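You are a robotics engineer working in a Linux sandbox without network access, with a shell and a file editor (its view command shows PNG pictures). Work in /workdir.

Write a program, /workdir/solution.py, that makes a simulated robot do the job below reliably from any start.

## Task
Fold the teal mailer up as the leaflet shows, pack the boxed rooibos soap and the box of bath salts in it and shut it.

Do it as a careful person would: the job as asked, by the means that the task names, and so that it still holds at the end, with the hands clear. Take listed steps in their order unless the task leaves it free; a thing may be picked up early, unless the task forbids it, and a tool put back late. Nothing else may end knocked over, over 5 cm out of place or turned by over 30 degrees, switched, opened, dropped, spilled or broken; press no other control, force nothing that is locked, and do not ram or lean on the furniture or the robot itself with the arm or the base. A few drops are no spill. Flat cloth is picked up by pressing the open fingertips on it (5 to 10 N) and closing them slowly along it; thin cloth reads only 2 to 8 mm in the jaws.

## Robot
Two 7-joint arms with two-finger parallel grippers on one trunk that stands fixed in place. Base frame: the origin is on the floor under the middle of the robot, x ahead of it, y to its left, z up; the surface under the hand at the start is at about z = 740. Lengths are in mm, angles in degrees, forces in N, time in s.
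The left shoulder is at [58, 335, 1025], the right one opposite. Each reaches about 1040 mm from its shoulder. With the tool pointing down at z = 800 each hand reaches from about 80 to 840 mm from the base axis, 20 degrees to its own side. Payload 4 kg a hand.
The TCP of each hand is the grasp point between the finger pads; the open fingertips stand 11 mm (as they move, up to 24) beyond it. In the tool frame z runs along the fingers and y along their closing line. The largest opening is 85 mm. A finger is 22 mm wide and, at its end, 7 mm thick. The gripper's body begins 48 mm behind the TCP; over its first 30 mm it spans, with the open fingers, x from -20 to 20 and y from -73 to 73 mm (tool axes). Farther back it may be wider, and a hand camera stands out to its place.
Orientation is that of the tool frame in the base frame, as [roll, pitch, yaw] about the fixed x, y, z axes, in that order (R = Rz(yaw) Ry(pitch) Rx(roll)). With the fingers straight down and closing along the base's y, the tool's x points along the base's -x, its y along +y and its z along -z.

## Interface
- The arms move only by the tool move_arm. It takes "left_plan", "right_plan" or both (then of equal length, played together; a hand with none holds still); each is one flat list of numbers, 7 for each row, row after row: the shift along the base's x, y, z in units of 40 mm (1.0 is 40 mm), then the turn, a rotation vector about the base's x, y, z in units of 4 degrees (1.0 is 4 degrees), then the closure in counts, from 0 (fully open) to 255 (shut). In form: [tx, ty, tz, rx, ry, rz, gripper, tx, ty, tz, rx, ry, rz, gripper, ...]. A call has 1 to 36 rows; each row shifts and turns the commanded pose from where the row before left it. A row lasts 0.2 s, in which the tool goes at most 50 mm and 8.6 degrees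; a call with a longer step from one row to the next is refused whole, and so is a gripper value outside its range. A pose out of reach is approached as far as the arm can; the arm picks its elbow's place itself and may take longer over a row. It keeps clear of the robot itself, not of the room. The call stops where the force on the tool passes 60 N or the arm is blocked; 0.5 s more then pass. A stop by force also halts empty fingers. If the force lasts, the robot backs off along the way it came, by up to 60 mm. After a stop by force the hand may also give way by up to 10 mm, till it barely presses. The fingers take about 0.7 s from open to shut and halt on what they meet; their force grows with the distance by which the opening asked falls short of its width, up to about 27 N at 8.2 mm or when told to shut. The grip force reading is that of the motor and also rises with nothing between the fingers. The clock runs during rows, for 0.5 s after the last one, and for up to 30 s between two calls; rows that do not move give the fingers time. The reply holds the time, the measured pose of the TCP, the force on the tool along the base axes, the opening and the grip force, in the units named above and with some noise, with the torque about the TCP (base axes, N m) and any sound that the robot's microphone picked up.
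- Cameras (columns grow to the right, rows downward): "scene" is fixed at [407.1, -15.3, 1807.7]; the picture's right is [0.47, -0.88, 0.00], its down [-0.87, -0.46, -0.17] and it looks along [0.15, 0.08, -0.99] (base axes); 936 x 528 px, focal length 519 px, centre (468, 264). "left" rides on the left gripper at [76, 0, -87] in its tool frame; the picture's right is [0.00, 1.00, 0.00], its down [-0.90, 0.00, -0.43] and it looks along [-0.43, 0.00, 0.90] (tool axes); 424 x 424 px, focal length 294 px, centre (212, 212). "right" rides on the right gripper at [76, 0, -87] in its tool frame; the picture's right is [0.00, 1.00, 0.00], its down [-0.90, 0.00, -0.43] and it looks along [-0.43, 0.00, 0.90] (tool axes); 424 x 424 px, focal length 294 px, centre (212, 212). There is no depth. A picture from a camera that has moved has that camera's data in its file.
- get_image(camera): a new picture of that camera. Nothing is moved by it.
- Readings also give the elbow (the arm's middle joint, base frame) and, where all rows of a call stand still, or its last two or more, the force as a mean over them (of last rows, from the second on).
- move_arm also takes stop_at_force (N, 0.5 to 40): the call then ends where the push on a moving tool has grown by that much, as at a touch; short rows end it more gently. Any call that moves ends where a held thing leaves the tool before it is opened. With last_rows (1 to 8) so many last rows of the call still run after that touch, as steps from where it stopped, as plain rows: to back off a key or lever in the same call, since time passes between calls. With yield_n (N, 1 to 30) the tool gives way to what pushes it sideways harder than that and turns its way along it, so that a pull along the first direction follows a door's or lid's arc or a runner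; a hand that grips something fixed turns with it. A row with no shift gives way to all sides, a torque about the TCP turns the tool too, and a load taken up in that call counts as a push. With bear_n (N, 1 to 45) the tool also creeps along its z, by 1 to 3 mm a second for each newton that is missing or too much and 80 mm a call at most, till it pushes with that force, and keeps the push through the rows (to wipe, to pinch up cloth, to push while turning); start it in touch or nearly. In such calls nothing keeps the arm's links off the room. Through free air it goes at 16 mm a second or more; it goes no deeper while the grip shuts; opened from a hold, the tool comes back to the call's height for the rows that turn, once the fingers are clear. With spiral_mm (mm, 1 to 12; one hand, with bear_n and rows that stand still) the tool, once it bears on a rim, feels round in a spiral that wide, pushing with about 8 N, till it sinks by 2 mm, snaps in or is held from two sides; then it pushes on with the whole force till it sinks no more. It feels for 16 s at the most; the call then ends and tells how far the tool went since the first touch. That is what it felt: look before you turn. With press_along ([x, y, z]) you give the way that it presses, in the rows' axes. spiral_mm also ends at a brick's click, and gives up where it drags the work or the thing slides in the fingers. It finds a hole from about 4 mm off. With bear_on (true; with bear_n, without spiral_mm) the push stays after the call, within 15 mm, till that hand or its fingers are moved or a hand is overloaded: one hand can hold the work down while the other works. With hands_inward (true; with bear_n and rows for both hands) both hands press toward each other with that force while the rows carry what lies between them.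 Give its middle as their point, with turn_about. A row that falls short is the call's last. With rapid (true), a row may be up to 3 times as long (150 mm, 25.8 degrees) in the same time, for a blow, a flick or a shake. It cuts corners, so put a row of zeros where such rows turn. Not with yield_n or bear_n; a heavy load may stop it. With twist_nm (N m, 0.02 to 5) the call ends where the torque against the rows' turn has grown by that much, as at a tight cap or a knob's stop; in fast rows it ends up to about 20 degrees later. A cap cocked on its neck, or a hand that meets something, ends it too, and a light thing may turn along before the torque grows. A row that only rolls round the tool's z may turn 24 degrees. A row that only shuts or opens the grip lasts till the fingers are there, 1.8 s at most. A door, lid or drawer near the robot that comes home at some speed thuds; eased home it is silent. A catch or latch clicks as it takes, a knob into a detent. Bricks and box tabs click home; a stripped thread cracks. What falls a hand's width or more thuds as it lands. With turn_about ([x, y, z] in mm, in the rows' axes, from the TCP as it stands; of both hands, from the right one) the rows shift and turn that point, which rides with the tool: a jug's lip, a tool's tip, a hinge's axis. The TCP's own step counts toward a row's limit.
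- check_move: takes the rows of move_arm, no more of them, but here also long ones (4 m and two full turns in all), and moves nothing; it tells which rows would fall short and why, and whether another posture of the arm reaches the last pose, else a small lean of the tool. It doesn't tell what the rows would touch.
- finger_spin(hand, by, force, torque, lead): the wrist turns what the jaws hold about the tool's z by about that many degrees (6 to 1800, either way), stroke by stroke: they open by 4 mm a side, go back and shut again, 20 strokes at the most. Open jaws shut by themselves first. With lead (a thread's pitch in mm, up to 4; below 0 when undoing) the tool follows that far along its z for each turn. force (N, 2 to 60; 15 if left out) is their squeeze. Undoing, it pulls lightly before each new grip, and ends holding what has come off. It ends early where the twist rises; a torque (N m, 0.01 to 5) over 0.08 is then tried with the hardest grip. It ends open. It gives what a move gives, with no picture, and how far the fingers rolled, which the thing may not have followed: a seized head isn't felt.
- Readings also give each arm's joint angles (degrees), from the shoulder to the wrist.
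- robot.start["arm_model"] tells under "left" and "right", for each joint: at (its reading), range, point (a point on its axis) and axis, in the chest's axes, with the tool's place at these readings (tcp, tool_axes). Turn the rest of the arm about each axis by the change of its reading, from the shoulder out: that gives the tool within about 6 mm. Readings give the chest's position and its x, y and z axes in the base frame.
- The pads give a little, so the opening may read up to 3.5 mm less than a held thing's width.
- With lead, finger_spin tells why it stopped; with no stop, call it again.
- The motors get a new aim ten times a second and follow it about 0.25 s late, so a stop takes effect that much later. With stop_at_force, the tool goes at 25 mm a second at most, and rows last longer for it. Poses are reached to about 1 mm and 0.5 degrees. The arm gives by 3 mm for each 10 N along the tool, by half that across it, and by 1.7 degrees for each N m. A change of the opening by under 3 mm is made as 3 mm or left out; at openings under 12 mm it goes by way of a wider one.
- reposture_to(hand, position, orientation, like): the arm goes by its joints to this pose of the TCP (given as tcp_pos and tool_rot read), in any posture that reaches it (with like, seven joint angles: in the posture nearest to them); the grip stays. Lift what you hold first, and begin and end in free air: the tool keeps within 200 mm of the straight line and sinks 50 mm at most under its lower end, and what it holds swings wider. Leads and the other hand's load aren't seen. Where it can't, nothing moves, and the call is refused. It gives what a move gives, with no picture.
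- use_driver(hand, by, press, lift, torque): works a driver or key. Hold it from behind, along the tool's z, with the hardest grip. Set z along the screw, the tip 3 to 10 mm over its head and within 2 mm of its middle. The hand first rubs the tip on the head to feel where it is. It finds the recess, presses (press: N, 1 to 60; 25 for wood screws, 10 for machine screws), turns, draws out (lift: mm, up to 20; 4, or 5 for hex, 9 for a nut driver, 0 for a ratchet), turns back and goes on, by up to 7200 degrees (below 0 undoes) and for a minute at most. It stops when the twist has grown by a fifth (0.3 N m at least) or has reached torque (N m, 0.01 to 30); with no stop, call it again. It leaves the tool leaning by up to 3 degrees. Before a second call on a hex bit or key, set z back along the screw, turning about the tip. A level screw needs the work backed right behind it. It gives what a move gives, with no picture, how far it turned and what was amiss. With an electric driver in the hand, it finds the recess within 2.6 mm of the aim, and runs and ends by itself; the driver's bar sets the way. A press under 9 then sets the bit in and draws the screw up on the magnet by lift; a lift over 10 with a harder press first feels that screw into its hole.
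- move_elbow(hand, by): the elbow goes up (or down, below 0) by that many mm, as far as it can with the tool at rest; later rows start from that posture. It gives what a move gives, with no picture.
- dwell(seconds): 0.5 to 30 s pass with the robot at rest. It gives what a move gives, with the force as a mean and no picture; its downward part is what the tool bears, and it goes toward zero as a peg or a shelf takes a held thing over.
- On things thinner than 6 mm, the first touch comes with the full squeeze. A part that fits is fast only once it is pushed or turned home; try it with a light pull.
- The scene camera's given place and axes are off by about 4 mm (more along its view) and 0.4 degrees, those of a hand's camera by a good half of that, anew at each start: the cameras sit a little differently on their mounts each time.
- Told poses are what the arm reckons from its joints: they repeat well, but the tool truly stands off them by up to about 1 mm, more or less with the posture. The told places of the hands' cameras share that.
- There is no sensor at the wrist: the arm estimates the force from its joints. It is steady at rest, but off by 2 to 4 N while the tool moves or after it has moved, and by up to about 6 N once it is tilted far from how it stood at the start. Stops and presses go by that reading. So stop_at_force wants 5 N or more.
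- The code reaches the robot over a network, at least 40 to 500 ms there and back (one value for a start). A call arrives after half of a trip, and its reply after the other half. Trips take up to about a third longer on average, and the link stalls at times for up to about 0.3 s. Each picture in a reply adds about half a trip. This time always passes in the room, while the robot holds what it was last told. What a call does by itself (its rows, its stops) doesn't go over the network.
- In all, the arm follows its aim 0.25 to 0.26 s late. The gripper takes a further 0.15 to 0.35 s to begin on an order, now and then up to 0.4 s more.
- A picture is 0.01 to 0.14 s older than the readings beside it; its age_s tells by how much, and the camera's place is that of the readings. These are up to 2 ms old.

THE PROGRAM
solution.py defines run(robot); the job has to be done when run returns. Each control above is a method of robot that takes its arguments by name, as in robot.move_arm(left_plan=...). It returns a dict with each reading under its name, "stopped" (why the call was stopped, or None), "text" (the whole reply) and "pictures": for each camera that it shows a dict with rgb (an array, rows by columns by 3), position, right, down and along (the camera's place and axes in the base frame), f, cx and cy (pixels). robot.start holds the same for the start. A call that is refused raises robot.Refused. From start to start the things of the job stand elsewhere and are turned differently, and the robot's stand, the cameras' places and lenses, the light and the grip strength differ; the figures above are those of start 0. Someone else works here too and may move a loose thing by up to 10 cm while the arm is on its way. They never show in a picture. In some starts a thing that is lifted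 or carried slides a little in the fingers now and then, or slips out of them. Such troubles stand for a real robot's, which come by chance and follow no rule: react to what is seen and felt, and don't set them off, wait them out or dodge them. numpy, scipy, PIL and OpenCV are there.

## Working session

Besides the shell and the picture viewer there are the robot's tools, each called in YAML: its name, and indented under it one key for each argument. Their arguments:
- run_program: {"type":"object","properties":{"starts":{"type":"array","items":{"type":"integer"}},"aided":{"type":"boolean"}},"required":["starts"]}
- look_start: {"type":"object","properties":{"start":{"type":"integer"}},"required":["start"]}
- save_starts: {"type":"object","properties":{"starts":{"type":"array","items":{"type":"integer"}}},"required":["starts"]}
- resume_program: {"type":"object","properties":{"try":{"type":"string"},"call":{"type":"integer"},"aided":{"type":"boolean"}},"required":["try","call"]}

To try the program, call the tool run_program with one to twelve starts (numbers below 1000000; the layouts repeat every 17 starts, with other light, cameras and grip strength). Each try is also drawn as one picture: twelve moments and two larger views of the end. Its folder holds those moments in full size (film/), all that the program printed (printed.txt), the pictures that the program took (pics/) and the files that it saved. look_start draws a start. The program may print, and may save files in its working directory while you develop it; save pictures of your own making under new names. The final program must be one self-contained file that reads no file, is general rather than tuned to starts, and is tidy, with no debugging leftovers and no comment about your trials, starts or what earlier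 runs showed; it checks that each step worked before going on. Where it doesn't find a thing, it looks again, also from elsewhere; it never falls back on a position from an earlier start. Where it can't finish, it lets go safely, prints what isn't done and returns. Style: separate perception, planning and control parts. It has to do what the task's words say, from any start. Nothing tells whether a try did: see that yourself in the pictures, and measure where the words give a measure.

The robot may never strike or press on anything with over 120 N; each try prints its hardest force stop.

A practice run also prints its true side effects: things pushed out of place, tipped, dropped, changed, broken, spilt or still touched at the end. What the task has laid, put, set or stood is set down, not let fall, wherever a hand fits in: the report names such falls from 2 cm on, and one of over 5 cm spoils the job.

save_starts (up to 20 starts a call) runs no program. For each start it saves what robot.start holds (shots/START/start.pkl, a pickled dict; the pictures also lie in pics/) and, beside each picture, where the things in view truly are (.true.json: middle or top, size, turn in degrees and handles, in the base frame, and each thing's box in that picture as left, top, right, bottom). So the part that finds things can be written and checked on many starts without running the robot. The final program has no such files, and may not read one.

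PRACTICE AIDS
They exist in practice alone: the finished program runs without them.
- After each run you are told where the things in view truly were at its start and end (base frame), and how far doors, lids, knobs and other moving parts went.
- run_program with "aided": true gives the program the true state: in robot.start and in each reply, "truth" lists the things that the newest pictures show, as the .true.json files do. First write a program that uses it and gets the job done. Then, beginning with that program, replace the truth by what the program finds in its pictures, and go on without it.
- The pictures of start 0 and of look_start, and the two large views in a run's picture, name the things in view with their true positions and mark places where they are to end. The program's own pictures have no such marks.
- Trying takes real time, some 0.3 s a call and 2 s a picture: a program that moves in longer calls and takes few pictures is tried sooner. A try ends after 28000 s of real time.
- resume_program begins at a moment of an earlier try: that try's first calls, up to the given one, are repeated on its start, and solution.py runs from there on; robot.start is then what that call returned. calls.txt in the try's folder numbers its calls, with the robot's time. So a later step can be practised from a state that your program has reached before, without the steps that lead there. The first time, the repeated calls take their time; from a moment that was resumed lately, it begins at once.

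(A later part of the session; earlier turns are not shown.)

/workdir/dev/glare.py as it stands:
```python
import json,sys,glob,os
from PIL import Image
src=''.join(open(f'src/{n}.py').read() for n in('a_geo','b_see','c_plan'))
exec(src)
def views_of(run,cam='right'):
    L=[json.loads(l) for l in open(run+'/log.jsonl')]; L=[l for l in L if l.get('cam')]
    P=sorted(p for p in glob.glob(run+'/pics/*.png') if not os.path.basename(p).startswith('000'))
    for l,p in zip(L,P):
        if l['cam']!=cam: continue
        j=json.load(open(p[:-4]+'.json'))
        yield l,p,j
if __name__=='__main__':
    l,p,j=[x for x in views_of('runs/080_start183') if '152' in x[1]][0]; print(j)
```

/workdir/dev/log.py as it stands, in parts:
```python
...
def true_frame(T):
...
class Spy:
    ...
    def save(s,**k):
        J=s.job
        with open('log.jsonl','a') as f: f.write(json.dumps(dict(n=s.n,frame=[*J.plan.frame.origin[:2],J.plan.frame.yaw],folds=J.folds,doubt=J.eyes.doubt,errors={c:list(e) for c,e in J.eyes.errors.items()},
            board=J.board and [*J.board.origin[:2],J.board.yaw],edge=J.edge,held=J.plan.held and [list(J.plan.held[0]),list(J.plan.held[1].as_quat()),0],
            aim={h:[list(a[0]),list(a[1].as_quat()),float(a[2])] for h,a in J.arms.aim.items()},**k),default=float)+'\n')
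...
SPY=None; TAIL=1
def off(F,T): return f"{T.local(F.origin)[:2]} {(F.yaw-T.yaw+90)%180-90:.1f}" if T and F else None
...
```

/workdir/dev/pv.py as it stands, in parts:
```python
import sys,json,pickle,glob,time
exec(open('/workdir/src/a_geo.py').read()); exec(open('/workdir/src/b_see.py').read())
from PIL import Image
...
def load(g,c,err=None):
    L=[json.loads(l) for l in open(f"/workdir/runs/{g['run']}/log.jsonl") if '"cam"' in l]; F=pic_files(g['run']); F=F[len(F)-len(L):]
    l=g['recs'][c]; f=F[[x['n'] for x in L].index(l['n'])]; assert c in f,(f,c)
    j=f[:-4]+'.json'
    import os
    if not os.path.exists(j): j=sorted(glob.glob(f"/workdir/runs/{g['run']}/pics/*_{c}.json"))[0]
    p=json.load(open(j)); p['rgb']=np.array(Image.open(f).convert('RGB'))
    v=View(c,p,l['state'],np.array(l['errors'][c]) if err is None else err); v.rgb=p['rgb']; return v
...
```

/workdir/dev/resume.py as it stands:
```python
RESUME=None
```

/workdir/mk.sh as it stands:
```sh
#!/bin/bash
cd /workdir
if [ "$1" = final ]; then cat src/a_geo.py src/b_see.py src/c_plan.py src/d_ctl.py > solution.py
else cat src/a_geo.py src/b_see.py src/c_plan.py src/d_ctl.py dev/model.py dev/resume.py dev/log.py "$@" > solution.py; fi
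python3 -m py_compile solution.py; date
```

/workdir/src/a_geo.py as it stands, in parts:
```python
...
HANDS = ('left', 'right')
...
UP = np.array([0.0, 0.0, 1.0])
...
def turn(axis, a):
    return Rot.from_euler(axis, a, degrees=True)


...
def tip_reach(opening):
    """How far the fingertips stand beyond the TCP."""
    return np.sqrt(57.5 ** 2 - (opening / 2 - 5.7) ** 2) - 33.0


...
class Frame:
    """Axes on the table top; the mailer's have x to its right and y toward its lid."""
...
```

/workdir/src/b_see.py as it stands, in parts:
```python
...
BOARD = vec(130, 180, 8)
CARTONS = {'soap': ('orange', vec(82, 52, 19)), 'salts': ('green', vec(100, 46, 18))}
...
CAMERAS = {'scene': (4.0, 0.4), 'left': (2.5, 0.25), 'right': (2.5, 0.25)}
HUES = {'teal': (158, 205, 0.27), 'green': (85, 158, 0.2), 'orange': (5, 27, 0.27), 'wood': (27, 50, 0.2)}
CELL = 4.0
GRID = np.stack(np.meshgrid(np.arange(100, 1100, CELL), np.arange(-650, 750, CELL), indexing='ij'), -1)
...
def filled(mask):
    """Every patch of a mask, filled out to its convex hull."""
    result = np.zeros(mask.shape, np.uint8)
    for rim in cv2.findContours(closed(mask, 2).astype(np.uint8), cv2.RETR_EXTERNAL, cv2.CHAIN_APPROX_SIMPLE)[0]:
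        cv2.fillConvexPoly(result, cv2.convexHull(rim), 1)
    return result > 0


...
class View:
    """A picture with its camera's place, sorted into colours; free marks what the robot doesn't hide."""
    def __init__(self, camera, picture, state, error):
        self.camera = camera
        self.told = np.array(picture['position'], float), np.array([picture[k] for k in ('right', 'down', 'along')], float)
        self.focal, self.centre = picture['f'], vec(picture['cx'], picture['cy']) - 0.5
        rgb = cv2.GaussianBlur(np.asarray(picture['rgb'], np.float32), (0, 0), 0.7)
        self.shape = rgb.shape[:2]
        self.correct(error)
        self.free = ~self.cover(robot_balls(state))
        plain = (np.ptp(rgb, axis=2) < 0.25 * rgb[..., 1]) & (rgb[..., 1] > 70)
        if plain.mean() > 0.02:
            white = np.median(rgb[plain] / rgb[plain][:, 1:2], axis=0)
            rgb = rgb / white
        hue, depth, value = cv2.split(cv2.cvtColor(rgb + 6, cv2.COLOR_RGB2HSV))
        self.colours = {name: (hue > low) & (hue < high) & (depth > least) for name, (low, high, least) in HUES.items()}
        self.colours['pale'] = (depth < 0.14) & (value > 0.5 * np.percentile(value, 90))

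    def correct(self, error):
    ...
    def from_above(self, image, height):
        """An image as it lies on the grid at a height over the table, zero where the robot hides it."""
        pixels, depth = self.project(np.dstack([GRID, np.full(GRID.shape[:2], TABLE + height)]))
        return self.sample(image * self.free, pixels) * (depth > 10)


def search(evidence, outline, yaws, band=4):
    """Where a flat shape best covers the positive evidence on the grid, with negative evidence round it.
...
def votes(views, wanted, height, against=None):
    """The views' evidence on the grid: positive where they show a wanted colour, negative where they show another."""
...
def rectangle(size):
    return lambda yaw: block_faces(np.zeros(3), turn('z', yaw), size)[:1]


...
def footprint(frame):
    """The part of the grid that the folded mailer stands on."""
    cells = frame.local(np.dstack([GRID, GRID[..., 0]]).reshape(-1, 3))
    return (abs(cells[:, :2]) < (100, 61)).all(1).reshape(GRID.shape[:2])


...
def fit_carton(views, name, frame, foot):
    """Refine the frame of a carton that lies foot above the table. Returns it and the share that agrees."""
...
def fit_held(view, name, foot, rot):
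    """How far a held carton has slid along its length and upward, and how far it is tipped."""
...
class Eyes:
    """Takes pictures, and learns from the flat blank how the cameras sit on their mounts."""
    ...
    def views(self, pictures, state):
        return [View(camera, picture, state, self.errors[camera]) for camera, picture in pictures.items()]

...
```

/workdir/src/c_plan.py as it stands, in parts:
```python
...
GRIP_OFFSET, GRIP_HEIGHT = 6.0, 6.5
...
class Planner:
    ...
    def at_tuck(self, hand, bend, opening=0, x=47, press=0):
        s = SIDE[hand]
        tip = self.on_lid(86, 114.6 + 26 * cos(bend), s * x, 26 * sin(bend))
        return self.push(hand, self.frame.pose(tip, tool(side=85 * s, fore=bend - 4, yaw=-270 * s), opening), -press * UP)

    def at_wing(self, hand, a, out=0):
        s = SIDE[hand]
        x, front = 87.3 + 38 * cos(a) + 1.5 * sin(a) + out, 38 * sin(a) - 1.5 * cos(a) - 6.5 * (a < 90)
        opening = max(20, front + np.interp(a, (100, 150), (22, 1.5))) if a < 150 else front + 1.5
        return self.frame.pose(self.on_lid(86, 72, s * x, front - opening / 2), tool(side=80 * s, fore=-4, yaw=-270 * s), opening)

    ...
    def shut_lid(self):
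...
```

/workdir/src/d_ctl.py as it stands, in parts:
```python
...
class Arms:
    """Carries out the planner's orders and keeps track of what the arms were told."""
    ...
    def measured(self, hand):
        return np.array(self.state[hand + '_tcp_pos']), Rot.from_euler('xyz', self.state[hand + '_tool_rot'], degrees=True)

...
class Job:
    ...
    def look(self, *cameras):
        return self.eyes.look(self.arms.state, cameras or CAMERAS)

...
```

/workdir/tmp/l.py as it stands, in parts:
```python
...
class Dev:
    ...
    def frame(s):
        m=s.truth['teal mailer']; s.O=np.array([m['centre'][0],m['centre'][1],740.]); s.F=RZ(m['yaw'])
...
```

```bash
cd /workdir && cat > dev/glare2.py <<'E'
exec(open('dev/glare.py').read().split("if __name__")[0])
def mk(l,p,j):
    j=dict(j,rgb=np.array(Image.open(p).convert('RGB')))
    return View(l['cam'],j,l['state'],np.array(l['errors'][l['cam']]))
if __name__=='__main__':
    l,p,j=[x for x in views_of('runs/080_start183') if '152' in x[1]][0]
    out=[]
    for least in (0.2,0.14,0.1):
        HUES['green']=(85,158,least); v=mk(l,p,j); im=np.array(Image.open(p).convert('RGB')); im[v.colours['green']]=(255,0,255); out.append(im[60:260,180:330])
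    HUES['green']=(70,165,0.1); v=mk(l,p,j); im=np.array(Image.open(p).convert('RGB')); out.append(im[60:260,180:330].copy()); im[v.colours['green']]=(255,0,255); out.append(im[60:260,180:330])
    Image.fromarray(np.hstack(out)).resize((1500,400),0).save('tmp/m1.png')
E
python3 dev/glare2.py
```

```text
(no output)
```

View /workdir/tmp/m1.png

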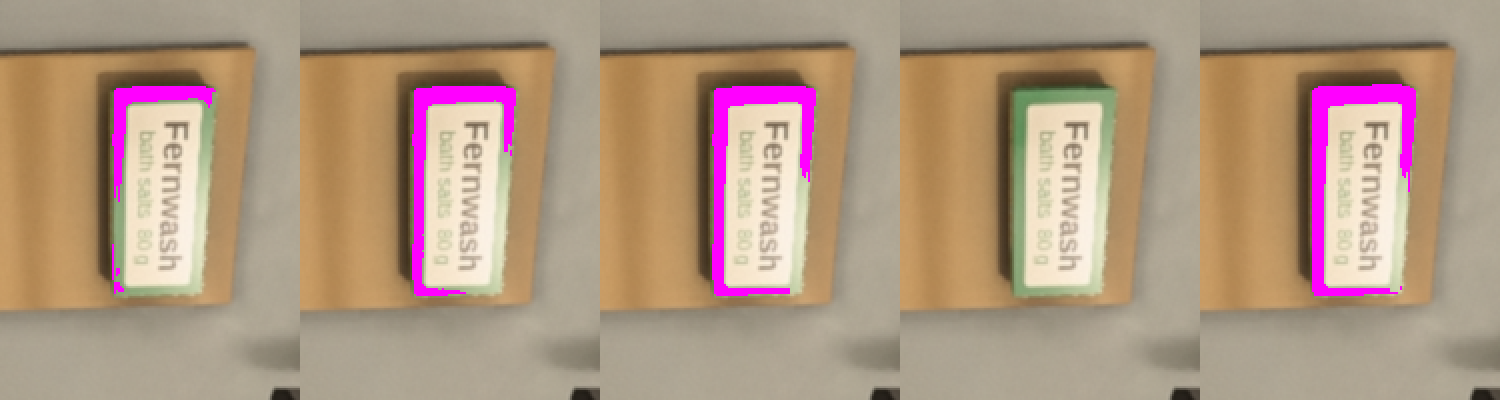

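```bash
cd /workdir && cat > dev/glare3.py <<'E'
exec(open('dev/glare2.py').read().split("if __name__")[0])
import re
NAMES={'soap':'boxed rooibos soap','salts':'box of bath salts'}
cases=[]
for run in sorted(glob.glob('runs/0[6-8]*')):
    if not os.path.exists(run+'/log.jsonl') or not os.path.exists(run+'/dev.txt'): continue
    txt=open(run+'/dev.txt').read()
    want={int(n):name for n,name in re.findall(r'see #(\d+)[^\n]*\n[^\n]*search[^\n]*\n *find_carton (\w+)',txt)}
    try:
        for l,p,j in views_of(run):
            if l['n'] in want and l.get('truth'):
                t={x['name']:x for x in l['truth']}.get(NAMES[want[l['n']]])
                if t and t['centre'][2]>750: cases.append((run,want[l['n']],l,p,j,t))
    except Exception as e: print(run,e)
print(len(cases))
base=dict(HUES)
for tag,ch in (('base',{}),('low',{'green':(85,158,0.11),'orange':(5,27,0.18)}),('low2',{'green':(78,158,0.13),'orange':(5,27,0.22)})):
    HUES.update(base); HUES.update(ch); R={'soap':[],'salts':[]}
    for run,name,l,p,j,t in cases:
        v=mk(l,p,j); colour,size=CARTONS[name]
        ev=v.from_above(2.0*filled(v.colours[colour]&v.free)-1,size[2]+4)
        allowed=(np.linalg.norm(GRID-l['board'][:2],axis=2)<380)&(GRID[...,0]>l['edge'])&~footprint(Frame(*l['frame']))
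        f,s=search(np.where(allowed,ev,-1),rectangle(size),range(0,180,5),band=3)
        g,sh=max((fit_carton([v],name,f,foot) for foot in(8,0)),key=lambda x:x[1])
        R[name].append((s,np.linalg.norm(g.origin[:2]-t['centre'][:2]),abs((g.yaw-t['yaw']+90)%180-90),sh))
    for n,r in R.items():
        r=np.array(r); print(tag,n,len(r),'score',np.sort(r[:,0])[:5].round(2),'err',np.sort(r[:,1])[-5:].round(1),r[:,1].mean().round(2),'yaw',np.sort(r[:,2])[-3:].round(1),'share',np.sort(r[:,3])[:4].round(2))
E
python3 dev/glare3.py
```

```text
Traceback (most recent call last):
  File "/workdir/dev/glare3.py", line 1, in <module>
    exec(open('dev/glare2.py').read().split("if __name__")[0])
    ~~~~^^^^^^^^^^^^^^^^^^^^^^^^^^^^^^^^^^^^^^^^^^^^^^^^^^^^^^
  File "<string>", line 1
    exec(open('dev/glare.py').read().split("
                                           ^
SyntaxError: unterminated string literal (detected at line 1)
```

```bash
cd /workdir && python3 - <<'E'
a=open('dev/glare.py').read().split("if __name__")[0]
a+='''def mk(l,p,j):
    j=dict(j,rgb=np.array(Image.open(p).convert('RGB')))
    return View(l['cam'],j,l['state'],np.array(l['errors'][l['cam']]))
'''
open('dev/gl.py','w').write(a)
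s=open('dev/glare3.py').read().split('\n',1)[1]
open('dev/glare3.py','w').write("exec(open('dev/gl.py').read())\n"+s)
E
python3 dev/glare3.py
```

```text
103
base soap 53 score [0.27 0.29 0.53 0.61 0.61] err [  4.7   4.8   5.8   6.8 346.2] 8.66 yaw [ 1.9  2.4 87. ] share [0.   0.59 0.61 0.62]
base salts 50 score [0.25 0.31 0.35 0.46 0.6 ] err [ 15.3  49.  287.2 355.1 362.6] 24.24 yaw [78. 79. 88.] share [0.   0.   0.   0.42]
low soap 53 score [0.27 0.29 0.53 0.61 0.62] err [  4.6   4.7   5.8   5.9 346.2] 8.63 yaw [ 2.   2.4 87. ] share [0.   0.59 0.61 0.62]
low salts 50 score [0.25 0.78 0.82 0.84 0.86] err [  5.7   6.    6.    6.4 287.2] 8.68 yaw [ 0.7  1.5 79. ] share [0.   0.66 0.73 0.76]
low2 soap 53 score [0.27 0.29 0.53 0.61 0.62] err [  4.7   4.7   5.8   6.8 346.2] 8.65 yaw [ 1.7  2.4 87. ] share [0.   0.58 0.6  0.61]
low2 salts 50 score [0.25 0.75 0.78 0.8  0.82] err [  5.9   6.    6.3   6.8 287.2] 8.59 yaw [ 1.2  1.5 79. ] share [0.   0.67 0.68 0.74]
```

```bash
cd /workdir && python3 - <<'E'
s=open('dev/glare3.py').read().split("base=dict(HUES)")[0]
s+='''
HUES.update({'green':(85,158,0.11),'orange':(5,27,0.18)}); R=[]
for run,name,l,p,j,t in cases:
    v=mk(l,p,j); colour,size=CARTONS[name]
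    ev=v.from_above(2.0*filled(v.colours[colour]&v.free)-1,size[2]+4)
    allowed=(np.linalg.norm(GRID-l['board'][:2],axis=2)<380)&(GRID[...,0]>l['edge'])&~footprint(Frame(*l['frame']))
    f,s=search(np.where(allowed,ev,-1),rectangle(size),range(0,180,5),band=3)
    im=np.array(Image.open(p).convert('RGB')); m=im.copy(); m[filled(v.colours[colour]&v.free)]//=2; m[v.colours[colour]]=(255,0,255)
    R.append((s,run,name,p,np.vstack([im,m])))
R.sort(key=lambda r:r[0])
for r in R[:14]: print(round(r[0],2),r[2],r[3])
Image.fromarray(np.hstack([r[4] for r in R[:7]])).resize((1750,500)).save('tmp/m1.png')
'''
open('dev/glare4.py','w').write(s)
E
python3 dev/glare4.py
```

```text
103
0.25 salts runs/063_start178/pics/163_right.png
0.27 soap runs/062_start103/pics/016_right.png
0.29 soap runs/060_start0/pics/126_right.png
0.53 soap runs/060_start5/pics/128_right.png
0.61 soap runs/060_start0/pics/128_right.png
0.62 soap runs/060_start0/pics/130_right.png
0.76 soap runs/062_start103/pics/023_right.png
0.77 soap runs/062_start103/pics/004_right.png
0.78 salts runs/061_start4/pics/155_right.png
0.82 soap runs/084_start121/pics/134_right.png
0.82 salts runs/063_start178/pics/152_right.png
0.82 soap runs/084_start186/pics/135_right.png
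0.82 soap runs/073_start171/pics/134_right.png
0.83 soap runs/071_start177/pics/134_right.png
```

View /workdir/tmp/m1.png

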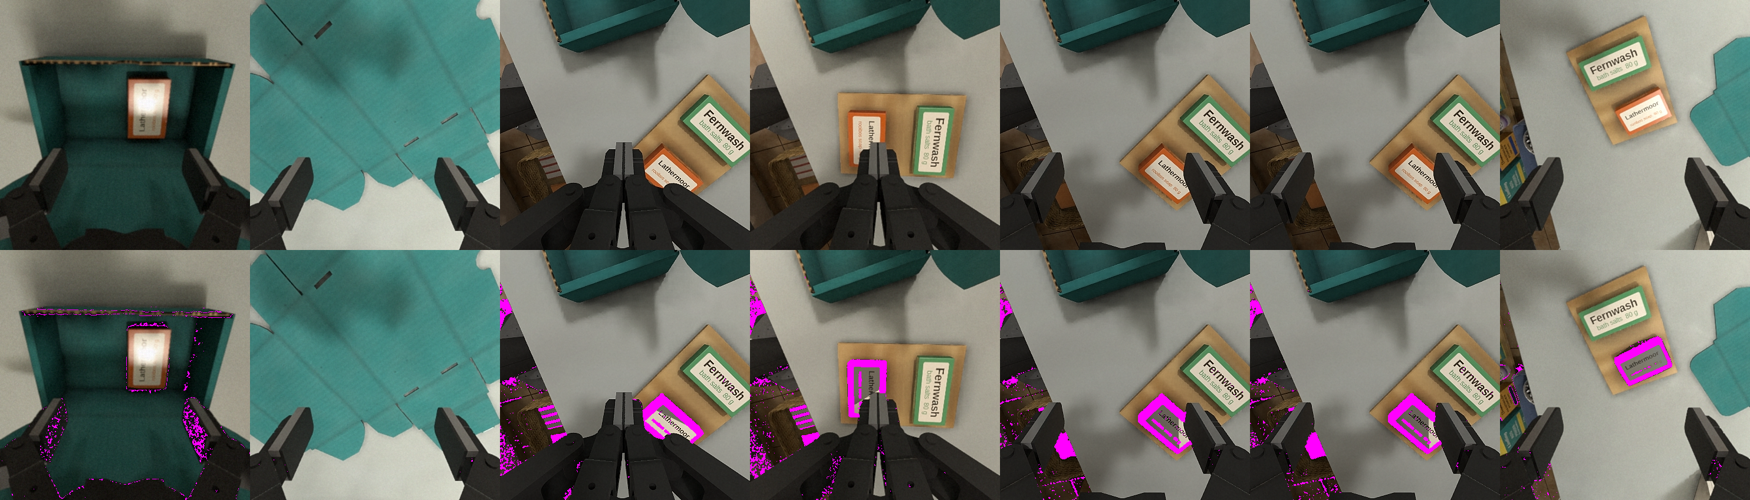

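```bash
cd /workdir && cat > dev/glare5.py <<'E'
exec(open('dev/gl.py').read())
import re,pickle
NAMES={'soap':'boxed rooibos soap','salts':'box of bath salts'}
cases=[]
for run in sorted(glob.glob('runs/0[7-8]*')):
    if not os.path.exists(run+'/log.jsonl') or not os.path.exists(run+'/dev.txt'): continue
    txt=open(run+'/dev.txt').read()
    want={int(n) for n in re.findall(r'see #(\d+)[^\n]*\n *fit_held',txt)}
    for l,p,j in views_of(run):
        if l['n'] in want and l.get('truth'):
            s=l['state']; rot=Rot.from_euler('xyz',s['right_tool_rot'],degrees=True); tip=np.array(s['right_tcp_pos'])+rot.apply(tip_reach(s['right_opening'])*UP)
            name='soap' if s['right_opening']>47.5 else 'salts'
            t={x['name']:x for x in l['truth']}.get(NAMES[name]); rot=rot*turn('y',180)
            if t: cases.append((run,name,l,p,j,t,tip+rot.apply((GRIP_OFFSET,0,-GRIP_HEIGHT)),rot))
base=dict(HUES)
for tag,ch in (('base',{}),('low',{'green':(85,158,0.11),'orange':(5,27,0.2)})):
    HUES.update(base); HUES.update(ch); R={'soap':[],'salts':[]}
    for run,name,l,p,j,t,foot,rot in cases:
        x,sh=fit_held(mk(l,p,j),name,foot,rot); R[name].append((abs(x[0]-rot.inv().apply(t['centre']-foot)[0]),sh))
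    for n,r in R.items():
        r=np.array(r); print(tag,n,len(r),'err',np.sort(r[:,0])[-5:].round(1),r[:,0].mean().round(2),'share',np.sort(r[:,1])[:5].round(2))
    out=[]
    for k in range(17):
        s=pickle.load(open(f'shots/{k}/start.pkl','rb')); views=Eyes(None).views(s['pictures'],s)
        f,sc=search(votes(views, ['wood', 'orange', 'green'], BOARD[2], ['pale', 'teal']), rectangle(BOARD), range(0, 180, 4)); out.append((int(f.origin[0]),int(f.origin[1]),round(float(sc),2)))
    print(out)
E
python3 dev/glare5.py
```

```text
base soap 32 err [1.6 1.9 2.6 3.7 4.6] 1.09 share [0.74 0.74 0.76 0.83 0.87]
base salts 32 err [1.5 1.8 2.8 2.8 4. ] 0.95 share [0.64 0.64 0.7  0.7  0.71]
[(612, -150, 0.71), (580, -242, 0.65), (576, -98, 0.63), (496, -234, 0.7), (484, -146, 0.6), (556, -110, 0.64), (424, -238, 0.67), (528, -282, 0.65), (608, -338, 0.72), (424, -238, 0.58), (528, -306, 0.7), (500, -158, 0.69), (584, -298, 0.68), (488, -166, 0.66), (532, -238, 0.67), (472, -198, 0.6), (668, -166, 0.66)]
low soap 32 err [1.5 1.9 2.6 3.7 4.6] 1.08 share [0.74 0.74 0.76 0.83 0.87]
low salts 32 err [2.8 4.1 4.2 4.8 8. ] 1.46 share [0.64 0.64 0.7  0.71 0.72]
[(612, -150, 0.72), (580, -242, 0.67), (576, -98, 0.64), (496, -234, 0.71), (484, -146, 0.62), (556, -110, 0.65), (424, -238, 0.68), (528, -282, 0.66), (608, -338, 0.74), (424, -238, 0.59), (528, -306, 0.71), (500, -158, 0.7), (584, -298, 0.7), (488, -166, 0.67), (532, -238, 0.68), (472, -198, 0.61), (668, -166, 0.67)]
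```

```bash
cd /workdir && python3 - <<'E'
p='src/b_see.py'; s=open(p).read()
s=s.replace("""HUES = {'teal': (158, 205, 0.27), 'green': (85, 158, 0.2), 'orange': (5, 27, 0.27), 'wood': (27, 50, 0.2)}
""","""# A colour's range of hue, and its least saturation in dim and in bright places, where glare washes it out.
HUES = {'teal': (158, 205, 0.27, 0.27), 'green': (85, 158, 0.2, 0.11), 'orange': (5, 27, 0.27, 0.2), 'wood': (27, 50, 0.2, 0.2)}
""")
s=s.replace("""        self.colours = {name: (hue > low) & (hue < high) & (depth > least) for name, (low, high, least) in HUES.items()}
        self.colours['pale'] = (depth < 0.14) & (value > 0.5 * np.percentile(value, 90))
""","""        bright = value > 0.5 * np.percentile(value, 90)
        self.colours = {name: (hue > low) & (hue < high) & (depth > np.where(bright, washed, dim))
                        for name, (low, high, dim, washed) in HUES.items()}
        self.colours['pale'] = (depth < 0.14) & bright
""")
open(p,'w').write(s)
import re
for f in('dev/glare5.py','dev/glare3.py'):
    s=open(f).read(); s=re.sub(r"for tag,ch in .*:\n","for tag,ch in (('new',{}),):\n",s); open(f,'w').write(s)
E
python3 dev/glare5.py | head -2; python3 dev/glare3.py
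```

```text
new soap 32 err [1.5 1.9 2.6 3.7 4.6] 1.08 share [0.74 0.74 0.76 0.83 0.87]
new salts 32 err [1.7 1.8 2.8 2.8 4. ] 0.97 share [0.64 0.64 0.7  0.7  0.71]
103
new soap 53 score [0.27 0.29 0.53 0.61 0.62] err [  4.5   4.7   5.8   6.  346.2] 8.63 yaw [ 2.   2.4 87. ] share [0.   0.6  0.61 0.63]
new salts 50 score [0.25 0.78 0.82 0.84 0.86] err [  5.7   6.    6.    6.4 287.2] 8.68 yaw [ 0.7  1.5 79. ] share [0.   0.66 0.73 0.76]
```

```bash
cd /workdir && ./mk.sh final && cp solution.py old/final_a.py && cp -r src old/src_085 && python3 -m pyflakes solution.py 2>&1 | head; grep -n -E 'open\(|truth|print\(' solution.py; awk '{ if (length($0)>150) print FILENAME": "FNR": "length($0) }' solution.py; sed -n 205,222p src/c_plan.py; head -12 src/a_geo.py
```

```text
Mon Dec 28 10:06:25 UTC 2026
python3.13: No module named pyflakes
386:def footprint(frame):
1282:        allowed = (np.linalg.norm(GRID - middle[:2], axis=2) < 380) & (GRID[..., 0] > self.edge) & ~footprint(self.plan.frame)
1339:        return find_carton(self.look('right'), name, footprint(self.plan.frame)) is not None
1398:        print(f'Stopped: {why}. Not done: {", ".join(name for name, _ in stages)}.')
1400:        print('The mailer is folded, packed and shut.')
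solution.py: 733: 152
solution.py: 845: 154
solution.py: 1262: 152

        yield go({hand: [self.above((185 * s, 90 * t), attitude, 15), on_ear(0, 14), 80, *map(on_ear, range(0, 141, 20)), 40, on_ear(152)]})
        yield go({hand: [wait(3.2), 120, *map(on_ear, (125, 100, 75)), 220, self.above((185 * s, 25 * t), attitude, 15)]})

    def swap(self):
        """The left hand takes over the holding; the right one goes out to its own side."""
        p, rot = self.arms.measured('right')
        out, ready = self.frame.pose((190, -10, 100), self.frame.rot.inv() * rot), self.above((190, -10), tool(side=25, yaw=-190), 95)
        yield go(right=[60, (p + UP, rot, 0), 220, (p + 95 * UP, rot, 0), out, *self.rolling('right', out, ready), ready],
                 left=[wait(1), self.above((-185, -10), tool(side=-25, yaw=230), 95), self.above((-30, -4), tool(side=-18, yaw=270), 90)])
        yield from self.hold('left')

    def hold(self, hand):
        """Hold the mailer down between its front and back walls."""
        s = SIDE[hand]
        spot, attitude = (30 * s, -8 - 4 * s), tool(side=18 * s, yaw=-270 * s)
        yield go({hand: [self.above(spot, attitude, 90)]})
        yield elbow_up(hand)
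import re
from contextlib import contextmanager, suppress

import cv2
import numpy as np
from scipy.ndimage import distance_transform_edt, map_coordinates
from scipy.spatial.transform import Rotation as Rot

HANDS = ('left', 'right')
SIDE = {'left': -1, 'right': 1}
OTHER = {'left': 'right', 'right': 'left'}
TABLE = 740.0
```

run_program:
  starts: [1007,1011,1012,1004]

```text
start 1007: the program ran to its end; ended at 455 s after 175 calls; force stops 0; side effects: none; picture: runs/085_start1007/film.png
truly, at the start (base frame, mm): teal mailer middle [530.0, 194.0, 741.0], turned -100.0 degrees; boxed rooibos soap middle [513.0, -184.0, 757.0], turned 35.0 degrees; teal mailer inside top [533.0, 193.0, 743.0], turned -100.0 degrees; box of bath salts middle [461.0, -108.0, 757.0], turned 35.0 degrees; teal mailer front wall middle [441.0, 210.0, 741.0], turned to 0.0 degrees (shut 90.0, open 0.0); teal mailer left front ear middle [463.0, 329.0, 741.0], turned to -0.0 degrees (shut 90.0, open 0.0); teal mailer left outer wall middle [552.0, 322.0, 741.0], turned to -0.0 degrees (shut 90.0, open 0.0); toiletries board middle [487.0, -146.0, 744.0], turned 35.0 degrees; teal mailer left wall top middle [558.0, 356.0, 741.0], turned to 0.0 degrees (shut 90.0, open 0.0); teal mailer back wall middle [619.0, 178.0, 741.0], turned to -0.0 degrees (shut 90.0, open 0.0); teal mailer right inner wall middle [495.0, -2.0, 741.0], turned to 0.0 degrees (shut 90.0, open 0.0); teal mailer left back ear middle [639.0, 298.0, 741.0], turned to 0.0 degrees (shut 90.0, open 0.0); teal mailer left inner wall middle [565.0, 390.0, 741.0], turned to 0.0 degrees (shut 90.0, open 0.0); teal mailer right front ear middle [420.0, 91.0, 741.0], turned to -0.0 degrees (shut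 90.0, open 0.0); teal mailer right outer wall middle [507.0, 66.0, 741.0], turned to -0.0 degrees (shut 90.0, open 0.0); teal mailer right wall top middle [501.0, 32.0, 741.0], turned to 0.0 degrees (shut 90.0, open 0.0)
truly, at the end (base frame, mm): teal mailer middle [558.0, 134.0, 741.0], turned -91.0 degrees; teal mailer right wall top middle [556.0, 39.0, 805.0], turned to 85.9 degrees (shut 90.0, open 0.0); teal mailer left wall top middle [561.0, 229.0, 805.0], turned to 90.1 degrees (shut 90.0, open 0.0); teal mailer right outer wall middle [555.0, 35.0, 773.0], turned to 89.6 degrees (shut 90.0, open 0.0); teal mailer right lid wing middle [555.0, 47.0, 781.0], turned to 91.0 degrees (shut 90.0, open 0.0); teal mailer left outer wall middle [561.0, 232.0, 773.0], turned to 89.6 degrees (shut 90.0, open 0.0); teal mailer left inner wall middle [560.0, 225.0, 773.0], turned to 89.2 degrees (shut 90.0, open 0.0); toiletries board middle [487.0, -145.0, 744.0], turned 35.0 degrees; teal mailer back wall middle [616.0, 132.0, 773.0], turned to 91.2 degrees (shut 90.0, open 0.0); teal mailer lid middle [558.0, 134.0, 805.0], turned to 88.8 degrees (shut 90.0, open 0.0); teal mailer tuck flap middle [502.0, 135.0, 777.0], turned to 90.9 degrees (shut 90.0, open 0.0); teal mailer front wall middle [499.0, 135.0, 773.0], turned to 89.2 degrees (shut 90.0, open 0.0); mailer leaflet middle [974.0, 165.0, 873.0], turned -90.0 degrees; small orange t-shirt middle [862.0, 596.0, 773.0], its own corners (two of the hem, then the upper outer ends) [[797.0, 590.0, 741.0], [845.0, 593.0, 741.0], [896.0, 496.0, 741.0], [808.0, 669.0, 741.0]], the middle of its top edge [942.0, 583.0, 742.0], 19% lying open
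truly, parts that move: teal mailer front wall turns from 90 (shut) to 0 (open) degrees: 0 at the start, 0 to 136.8 on the way, 89.2 at the end; teal mailer left front ear turns from 90 (shut) to 0 (open) degrees: -0 at the start, -3.3 to 148.5 on the way, 89.5 at the end; teal mailer left outer wall turns from 90 (shut) to 0 (open) degrees: -0 at the start, -0.2 to 90.5 on the way, 89.6 at the end; teal mailer left wall top turns from 90 (shut) to 0 (open) degrees: 0 at the start, -1.5 to 91.4 on the way, 90.1 at the end; teal mailer back wall turns from 90 (shut) to 0 (open) degrees: -0 at the start, -0 to 135.6 on the way, 91.2 at the end; teal mailer right inner wall turns from 90 (shut) to 0 (open) degrees: 0 at the start, 0 to 130.5 on the way, 93.4 at the end; teal mailer left back ear turns from 90 (shut) to 0 (open) degrees: 0 at the start, -1.7 to 149.1 on the way, 89.5 at the end; teal mailer left inner wall turns from 90 (shut) to 0 (open) degrees: 0 at the start, 0 to 126.9 on the way, 89.2 at the end
The mailer is folded, packed and shut.

start 1011: the program ran to its end; ended at 443 s after 175 calls; force stops 0; side effects: none; picture: runs/085_start1011/film.png
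truly, at the start (base frame, mm): teal mailer middle [611.0, 172.0, 741.0], turned -33.0 degrees; boxed rooibos soap middle [644.0, -368.0, 757.0], turned 48.0 degrees; teal mailer inside top [613.0, 175.0, 743.0], turned -33.0 degrees; box of bath salts middle [576.0, -307.0, 757.0], turned 48.0 degrees; teal mailer front wall middle [563.0, 96.0, 741.0], turned to 0.0 degrees (shut 90.0, open 0.0); teal mailer left front ear middle [461.0, 162.0, 741.0], turned to -0.0 degrees (shut 90.0, open 0.0); teal mailer left outer wall middle [502.0, 242.0, 741.0], turned to -0.0 degrees (shut 90.0, open 0.0); toiletries board middle [610.0, -337.0, 744.0], turned 48.0 degrees; teal mailer left wall top middle [473.0, 261.0, 741.0], turned to 0.0 degrees (shut 90.0, open 0.0); teal mailer left inner wall middle [444.0, 279.0, 741.0], turned to 0.0 degrees (shut 90.0, open 0.0); teal mailer back wall middle [660.0, 248.0, 741.0], turned to -0.0 degrees (shut 90.0, open 0.0); teal mailer left back ear middle [557.0, 312.0, 741.0], turned to 0.0 degrees (shut 90.0, open 0.0); teal mailer right front ear middle [665.0, 31.0, 741.0], turned to -0.0 degrees (shut 90.0, open 0.0); teal mailer right outer wall middle [721.0, 101.0, 741.0], turned to -0.0 degrees (shut 90.0, open 0.0); teal mailer right wall top middle [750.0, 83.0, 741.0], turned to 0.0 degrees (shut 90.0, open 0.0); teal mailer right back ear middle [761.0, 181.0, 741.0], turned to 0.0 degrees (shut 90.0, open 0.0)
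truly, at the end (base frame, mm): teal mailer middle [557.0, 133.0, 741.0], turned -90.0 degrees; teal mailer right wall top middle [557.0, 38.0, 805.0], turned to 88.6 degrees (shut 90.0, open 0.0); teal mailer right outer wall middle [557.0, 35.0, 773.0], turned to 89.6 degrees (shut 90.0, open 0.0); teal mailer left wall top middle [557.0, 228.0, 805.0], turned to 89.9 degrees (shut 90.0, open 0.0); teal mailer right lid wing middle [557.0, 46.0, 780.0], turned to 90.7 degrees (shut 90.0, open 0.0); teal mailer right inner wall middle [557.0, 42.0, 774.0], turned to 90.7 degrees (shut 90.0, open 0.0); teal mailer left outer wall middle [557.0, 232.0, 773.0], turned to 89.6 degrees (shut 90.0, open 0.0); teal mailer left inner wall middle [557.0, 224.0, 774.0], turned to 89.4 degrees (shut 90.0, open 0.0); teal mailer back wall middle [615.0, 133.0, 773.0], turned to 91.1 degrees (shut 90.0, open 0.0); teal mailer lid middle [557.0, 133.0, 804.0], turned to 89.8 degrees (shut 90.0, open 0.0); teal mailer front wall middle [497.0, 133.0, 773.0], turned to 89.2 degrees (shut 90.0, open 0.0); toiletries board middle [610.0, -337.0, 744.0], turned 48.0 degrees; mailer leaflet middle [1035.0, 103.0, 873.0], turned -79.0 degrees
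truly, parts that move: teal mailer front wall turns from 90 (shut) to 0 (open) degrees: 0 at the start, 0 to 137.1 on the way, 89.2 at the end; teal mailer left front ear turns from 90 (shut) to 0 (open) degrees: -0 at the start, -3.7 to 146.9 on the way, 89.5 at the end; teal mailer left outer wall turns from 90 (shut) to 0 (open) degrees: -0 at the start, -0.1 to 90.5 on the way, 89.6 at the end; teal mailer left wall top turns from 90 (shut) to 0 (open) degrees: 0 at the start, -1.5 to 90.2 on the way, 89.9 at the end; teal mailer left inner wall turns from 90 (shut) to 0 (open) degrees: 0 at the start, 0 to 127 on the way, 89.4 at the end; teal mailer back wall turns from 90 (shut) to 0 (open) degrees: -0 at the start, -0 to 134.7 on the way, 91.1 at the end; teal mailer left back ear turns from 90 (shut) to 0 (open) degrees: 0 at the start, -1.4 to 151.5 on the way, 89.5 at the end; teal mailer right front ear turns from 90 (shut) to 0 (open) degrees: -0 at the start, -3.7 to 147.5 on the way, 89.5 at the end
The mailer is folded, packed and shut.

start 1012: the program ran to its end; ended at 489 s after 177 calls; force stops 0; side effects: none; picture: runs/085_start1012/film.png
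truly, at the start (base frame, mm): teal mailer middle [478.0, 96.0, 741.0], turned -107.0 degrees; boxed rooibos soap middle [383.0, -211.0, 757.0], turned -129.0 degrees; teal mailer inside top [482.0, 94.0, 743.0], turned -107.0 degrees; box of bath salts middle [455.0, -269.0, 757.0], turned -129.0 degrees; toiletries board middle [419.0, -240.0, 744.0], turned -129.0 degrees; teal mailer front wall middle [391.0, 122.0, 741.0], turned to 0.0 degrees (shut 90.0, open 0.0); teal mailer right inner wall middle [420.0, -95.0, 741.0], turned to 0.0 degrees (shut 90.0, open 0.0); teal mailer left front ear middle [427.0, 237.0, 741.0], turned to -0.0 degrees (shut 90.0, open 0.0); teal mailer left outer wall middle [515.0, 220.0, 741.0], turned to -0.0 degrees (shut 90.0, open 0.0); teal mailer back wall middle [565.0, 69.0, 741.0], turned to -0.0 degrees (shut 90.0, open 0.0); teal mailer right wall top middle [430.0, -62.0, 741.0], turned to 0.0 degrees (shut 90.0, open 0.0); teal mailer right front ear middle [357.0, 5.0, 741.0], turned to -0.0 degrees (shut 90.0, open 0.0); teal mailer left wall top middle [525.0, 253.0, 741.0], turned to 0.0 degrees (shut 90.0, open 0.0); teal mailer right outer wall middle [440.0, -29.0, 741.0], turned to -0.0 degrees (shut 90.0, open 0.0); teal mailer right back ear middle [528.0, -46.0, 741.0], turned to 0.0 degrees (shut 90.0, open 0.0); teal mailer left back ear middle [598.0, 186.0, 741.0], turned to 0.0 degrees (shut 90.0, open 0.0)
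truly, at the end (base frame, mm): teal mailer middle [496.0, 135.0, 741.0], turned -86.0 degrees; teal mailer right wall top middle [502.0, 40.0, 805.0], turned to 87.9 degrees (shut 90.0, open 0.0); teal mailer left wall top middle [490.0, 230.0, 805.0], turned to 90.1 degrees (shut 90.0, open 0.0); teal mailer right lid wing middle [499.0, 48.0, 807.0], turned to 90.5 degrees (shut 90.0, open 0.0); teal mailer right outer wall middle [502.0, 36.0, 773.0], turned to 89.6 degrees (shut 90.0, open 0.0); teal mailer left outer wall middle [489.0, 233.0, 773.0], turned to 89.6 degrees (shut 90.0, open 0.0); teal mailer lid middle [504.0, 135.0, 828.0], turned to 66.4 degrees (shut 90.0, open 0.0); mailer leaflet middle [904.0, 37.0, 873.0], turned -90.0 degrees; teal mailer tuck flap middle [445.0, 131.0, 825.0], turned to 100.9 degrees (shut 90.0, open 0.0); teal mailer back wall middle [555.0, 139.0, 773.0], turned to 89.0 degrees (shut 90.0, open 0.0); teal mailer front wall middle [436.0, 131.0, 773.0], turned to 88.4 degrees (shut 90.0, open 0.0); toiletries board middle [420.0, -241.0, 744.0], turned -129.0 degrees
truly, parts that move: teal mailer front wall turns from 90 (shut) to 0 (open) degrees: 0 at the start, 0 to 137.3 on the way, 88.4 at the end; teal mailer right inner wall turns from 90 (shut) to 0 (open) degrees: 0 at the start, 0 to 132.1 on the way, 91.4 at the end; teal mailer left front ear turns from 90 (shut) to 0 (open) degrees: -0 at the start, -4.1 to 148.1 on the way, 89.5 at the end; teal mailer left outer wall turns from 90 (shut) to 0 (open) degrees: -0 at the start, -0.1 to 90.5 on the way, 89.6 at the end; teal mailer back wall turns from 90 (shut) to 0 (open) degrees: -0 at the start, -0 to 135.3 on the way, 89 at the end; teal mailer right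 wall top turns from 90 (shut) to 0 (open) degrees: 0 at the start, -1.7 to 91.1 on the way, 87.9 at the end; teal mailer right front ear turns from 90 (shut) to 0 (open) degrees: -0 at the start, -4.1 to 147 on the way, 89.5 at the end; teal mailer left wall top turns from 90 (shut) to 0 (open) degrees: 0 at the start, -1.4 to 91.6 on the way, 90.1 at the end
Stopped: the lid does not stay shut. Not done: shut the lid.

start 1004: the program ran to its end; ended at 495 s after 203 calls; force stops 0; side effects: none; picture: runs/085_start1004/film.png
truly, at the start (base frame, mm): teal mailer middle [508.0, 151.0, 741.0], turned -143.0 degrees; boxed rooibos soap middle [623.0, -222.0, 757.0], turned 112.0 degrees; teal mailer inside top [511.0, 148.0, 743.0], turned -143.0 degrees; box of bath salts middle [537.0, -256.0, 757.0], turned 112.0 degrees; teal mailer back wall middle [563.0, 79.0, 741.0], turned to -0.0 degrees (shut 90.0, open 0.0); teal mailer front wall middle [453.0, 223.0, 741.0], turned to 0.0 degrees (shut 90.0, open 0.0); teal mailer left outer wall middle [612.0, 230.0, 741.0], turned to -0.0 degrees (shut 90.0, open 0.0); teal mailer left back ear middle [659.0, 154.0, 741.0], turned to 0.0 degrees (shut 90.0, open 0.0); teal mailer left front ear middle [550.0, 296.0, 741.0], turned to -0.0 degrees (shut 90.0, open 0.0); teal mailer right outer wall middle [405.0, 73.0, 741.0], turned to -0.0 degrees (shut 90.0, open 0.0); teal mailer left wall top middle [639.0, 251.0, 741.0], turned to 0.0 degrees (shut 90.0, open 0.0); teal mailer right back ear middle [466.0, 7.0, 741.0], turned to 0.0 degrees (shut 90.0, open 0.0); teal mailer right front ear middle [358.0, 149.0, 741.0], turned to -0.0 degrees (shut 90.0, open 0.0); toiletries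 board middle [580.0, -239.0, 744.0], turned 112.0 degrees; teal mailer right wall top middle [377.0, 51.0, 741.0], turned to -0.0 degrees (shut 90.0, open 0.0); teal mailer lid middle [617.0, 9.0, 741.0], turned to -0.0 degrees (shut 90.0, open 0.0)
truly, at the end (base frame, mm): teal mailer middle [545.0, 133.0, 741.0], turned -90.0 degrees; teal mailer right wall top middle [545.0, 38.0, 805.0], turned to 85.3 degrees (shut 90.0, open 0.0); teal mailer left wall top middle [545.0, 229.0, 804.0], turned to 90.5 degrees (shut 90.0, open 0.0); teal mailer right outer wall middle [545.0, 35.0, 773.0], turned to 89.6 degrees (shut 90.0, open 0.0); teal mailer right lid wing middle [545.0, 46.0, 781.0], turned to 90.2 degrees (shut 90.0, open 0.0); teal mailer right inner wall middle [545.0, 42.0, 774.0], turned to 94.0 degrees (shut 90.0, open 0.0); teal mailer left outer wall middle [545.0, 232.0, 773.0], turned to 89.6 degrees (shut 90.0, open 0.0); teal mailer left lid wing middle [545.0, 220.0, 781.0], turned to 91.1 degrees (shut 90.0, open 0.0); toiletries board middle [580.0, -239.0, 744.0], turned 112.0 degrees; teal mailer back wall middle [604.0, 133.0, 773.0], turned to 91.1 degrees (shut 90.0, open 0.0); teal mailer lid middle [546.0, 133.0, 804.0], turned to 89.1 degrees (shut 90.0, open 0.0); teal mailer tuck flap middle [489.0, 133.0, 776.0], turned to 90.5 degrees (shut 90.0, open 0.0); teal mailer front wall middle [486.0, 133.0, 773.0], turned to 89.3 degrees (shut 90.0, open 0.0); mailer leaflet middle [999.0, 164.0, 873.0], turned -90.0 degrees
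truly, parts that move: teal mailer back wall turns from 90 (shut) to 0 (open) degrees: -0 at the start, -0 to 135.2 on the way, 91.1 at the end; teal mailer front wall turns from 90 (shut) to 0 (open) degrees: 0 at the start, 0 to 137.1 on the way, 89.3 at the end; teal mailer left outer wall turns from 90 (shut) to 0 (open) degrees: -0 at the start, -0.1 to 90.5 on the way, 89.6 at the end; teal mailer left back ear turns from 90 (shut) to 0 (open) degrees: 0 at the start, -1.4 to 149.7 on the way, 89.5 at the end; teal mailer left front ear turns from 90 (shut) to 0 (open) degrees: -0 at the start, -3.9 to 147.2 on the way, 89.5 at the end; teal mailer right outer wall turns from 90 (shut) to 0 (open) degrees: -0 at the start, -0.1 to 90.5 on the way, 89.6 at the end; teal mailer left wall top turns from 90 (shut) to 0 (open) degrees: 0 at the start, -1.5 to 91.6 on the way, 90.5 at the end; teal mailer right back ear turns from 90 (shut) to 0 (open) degrees: 0 at the start, -1.4 to 147 on the way, 89.5 at the end
The mailer is folded, packed and shut.
```

View /workdir/runs/085_start1012/film.png

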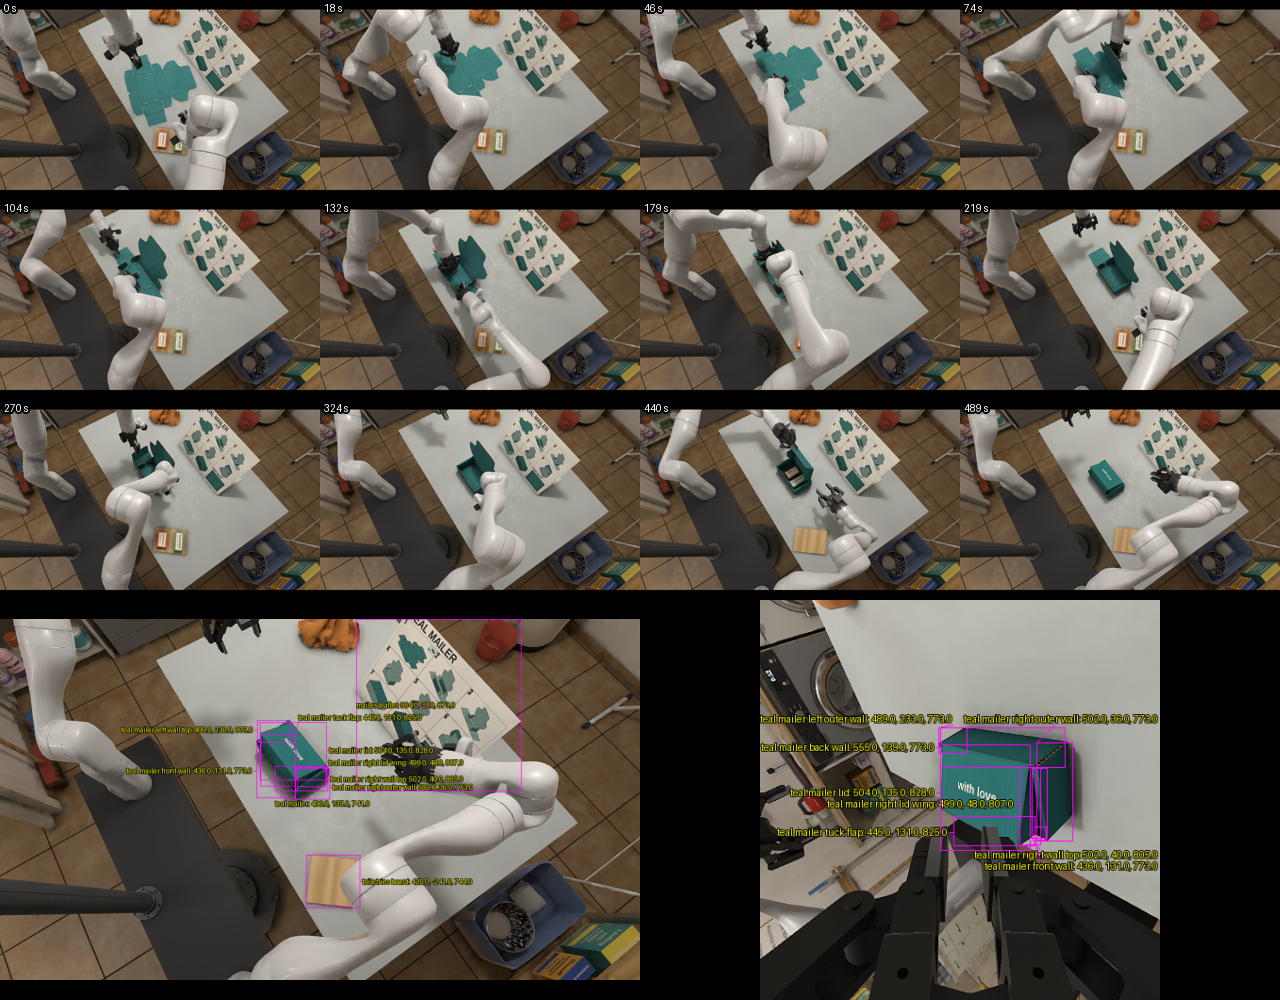

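```bash
cd /workdir && tail -42 runs/085_start1012/calls.txt | tr '\n' ';'; ls runs/085_start1012 runs/085_start1012/film; ls runs/085_start1012/pics | grep png | tail -16 | tr '\n' ' '
```

```text
136 373.2 s move_arm;137 374.9 s move_arm;138 375.9 s reposture_to;139 376.9 s reposture_to;140 377.1 s get_image;141 377.4 s get_image;142 377.6 s get_image;143 382.9 s move_arm;144 385.5 s move_elbow;145 391.1 s move_arm;146 394.5 s move_arm;147 397.8 s move_arm;148 401.2 s move_arm;149 405.1 s move_arm;150 407.0 s move_arm;151 409.9 s move_arm;152 412.9 s move_arm;153 418.2 s move_arm;154 418.4 s get_image;155 418.6 s get_image;156 424.4 s move_arm;157 427.8 s move_arm;158 431.7 s move_arm;159 434.8 s move_arm;160 439.4 s move_arm;161 439.6 s get_image;162 439.9 s get_image;163 445.6 s move_arm;164 452.1 s move_arm;165 458.1 s move_arm;166 459.1 s move_arm;167 460.6 s move_arm;168 463.7 s move_arm;169 465.1 s move_arm;170 468.3 s move_arm;171 468.5 s get_image;172 468.8 s get_image;173 469.1 s get_image;174 474.0 s move_arm;175 475.7 s move_arm;176 482.4 s move_arm;177 489.1 s move_arm;runs/085_start1012:
calls.txt
film
film.png
pics
printed.txt
solution.py

runs/085_start1012/film:
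00_0s.png
01_18s.png
02_46s.png
03_74s.png
04_104s.png
05_132s.png
06_179s.png
07_219s.png
08_270s.png
09_324s.png
10_440s.png
11_489s.png
154_right.png 158_right.png 160_scene.png 161_left.png 162_right.png 164_right.png 170_scene.png 171_left.png 172_right.png 185_scene.png 186_left.png 192_scene.png 193_right.png 203_scene.png 204_left.png 205_right.png 
```

```bash
cd /workdir && tail -18 runs/085_start1011/calls.txt | tr '\n' ';'; cat > dev/x10.py <<'E'
def recover(job):
    A=job.arms; P=job.plan
    P.frame=Frame(0,0,0); p0,r0,w=P.at_wing('right',85,85); p,r=A.measured('right')
    yaw=(r*r0.inv()).as_euler('xyz',degrees=True)[2]; o=p-turn('z',yaw).apply(p0-P.frame.origin)
    P.frame=Frame(o[0],o[1],yaw); print('frame',o,yaw)
    A.aim['right']=P.at_wing('right',85,85); A.aim['left']=P.at_tuck('left',50,press=8)
    job.folds={'front': 90, 'back': 90, 'lid': -5, 'tuck':50,'left wing':92,'right wing':92, **{f'{hand} {part}': 90 for hand in HANDS for part in ('outer', 'top', 'inner', 'front ear', 'back ear')}}
def custom(job, stages):
    def t():
        A=job.arms; P=job.plan; recover(job)
        def see(*c):
            v=job.look(*c); T=SPY.truth
            print('      true',off(true_frame(T),P.frame),T.get('teal mailer',{}).get('tilt'))
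        see('scene')
        for action,args in P.shut_lid():
            getattr(A,action)(**args); see('scene')
    return [('t',t)]
Arms.let_go=lambda s:None
E
echo "RESUME={'call':162}" > dev/resume.py; ./mk.sh dev/x10.py
```

```text
158 397.7 s get_image;159 397.8 s get_image;160 403.9 s move_arm;161 406.9 s move_arm;162 410.6 s move_arm;163 413.6 s move_arm;164 418.0 s move_arm;165 418.1 s get_image;166 418.2 s get_image;167 422.9 s move_arm;168 429.3 s move_arm;169 435.6 s move_arm;170 436.9 s move_arm;171 439.9 s move_arm;172 442.9 s move_arm;173 442.9 s get_image;174 443.1 s get_image;175 443.1 s get_image;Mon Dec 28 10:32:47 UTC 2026
```

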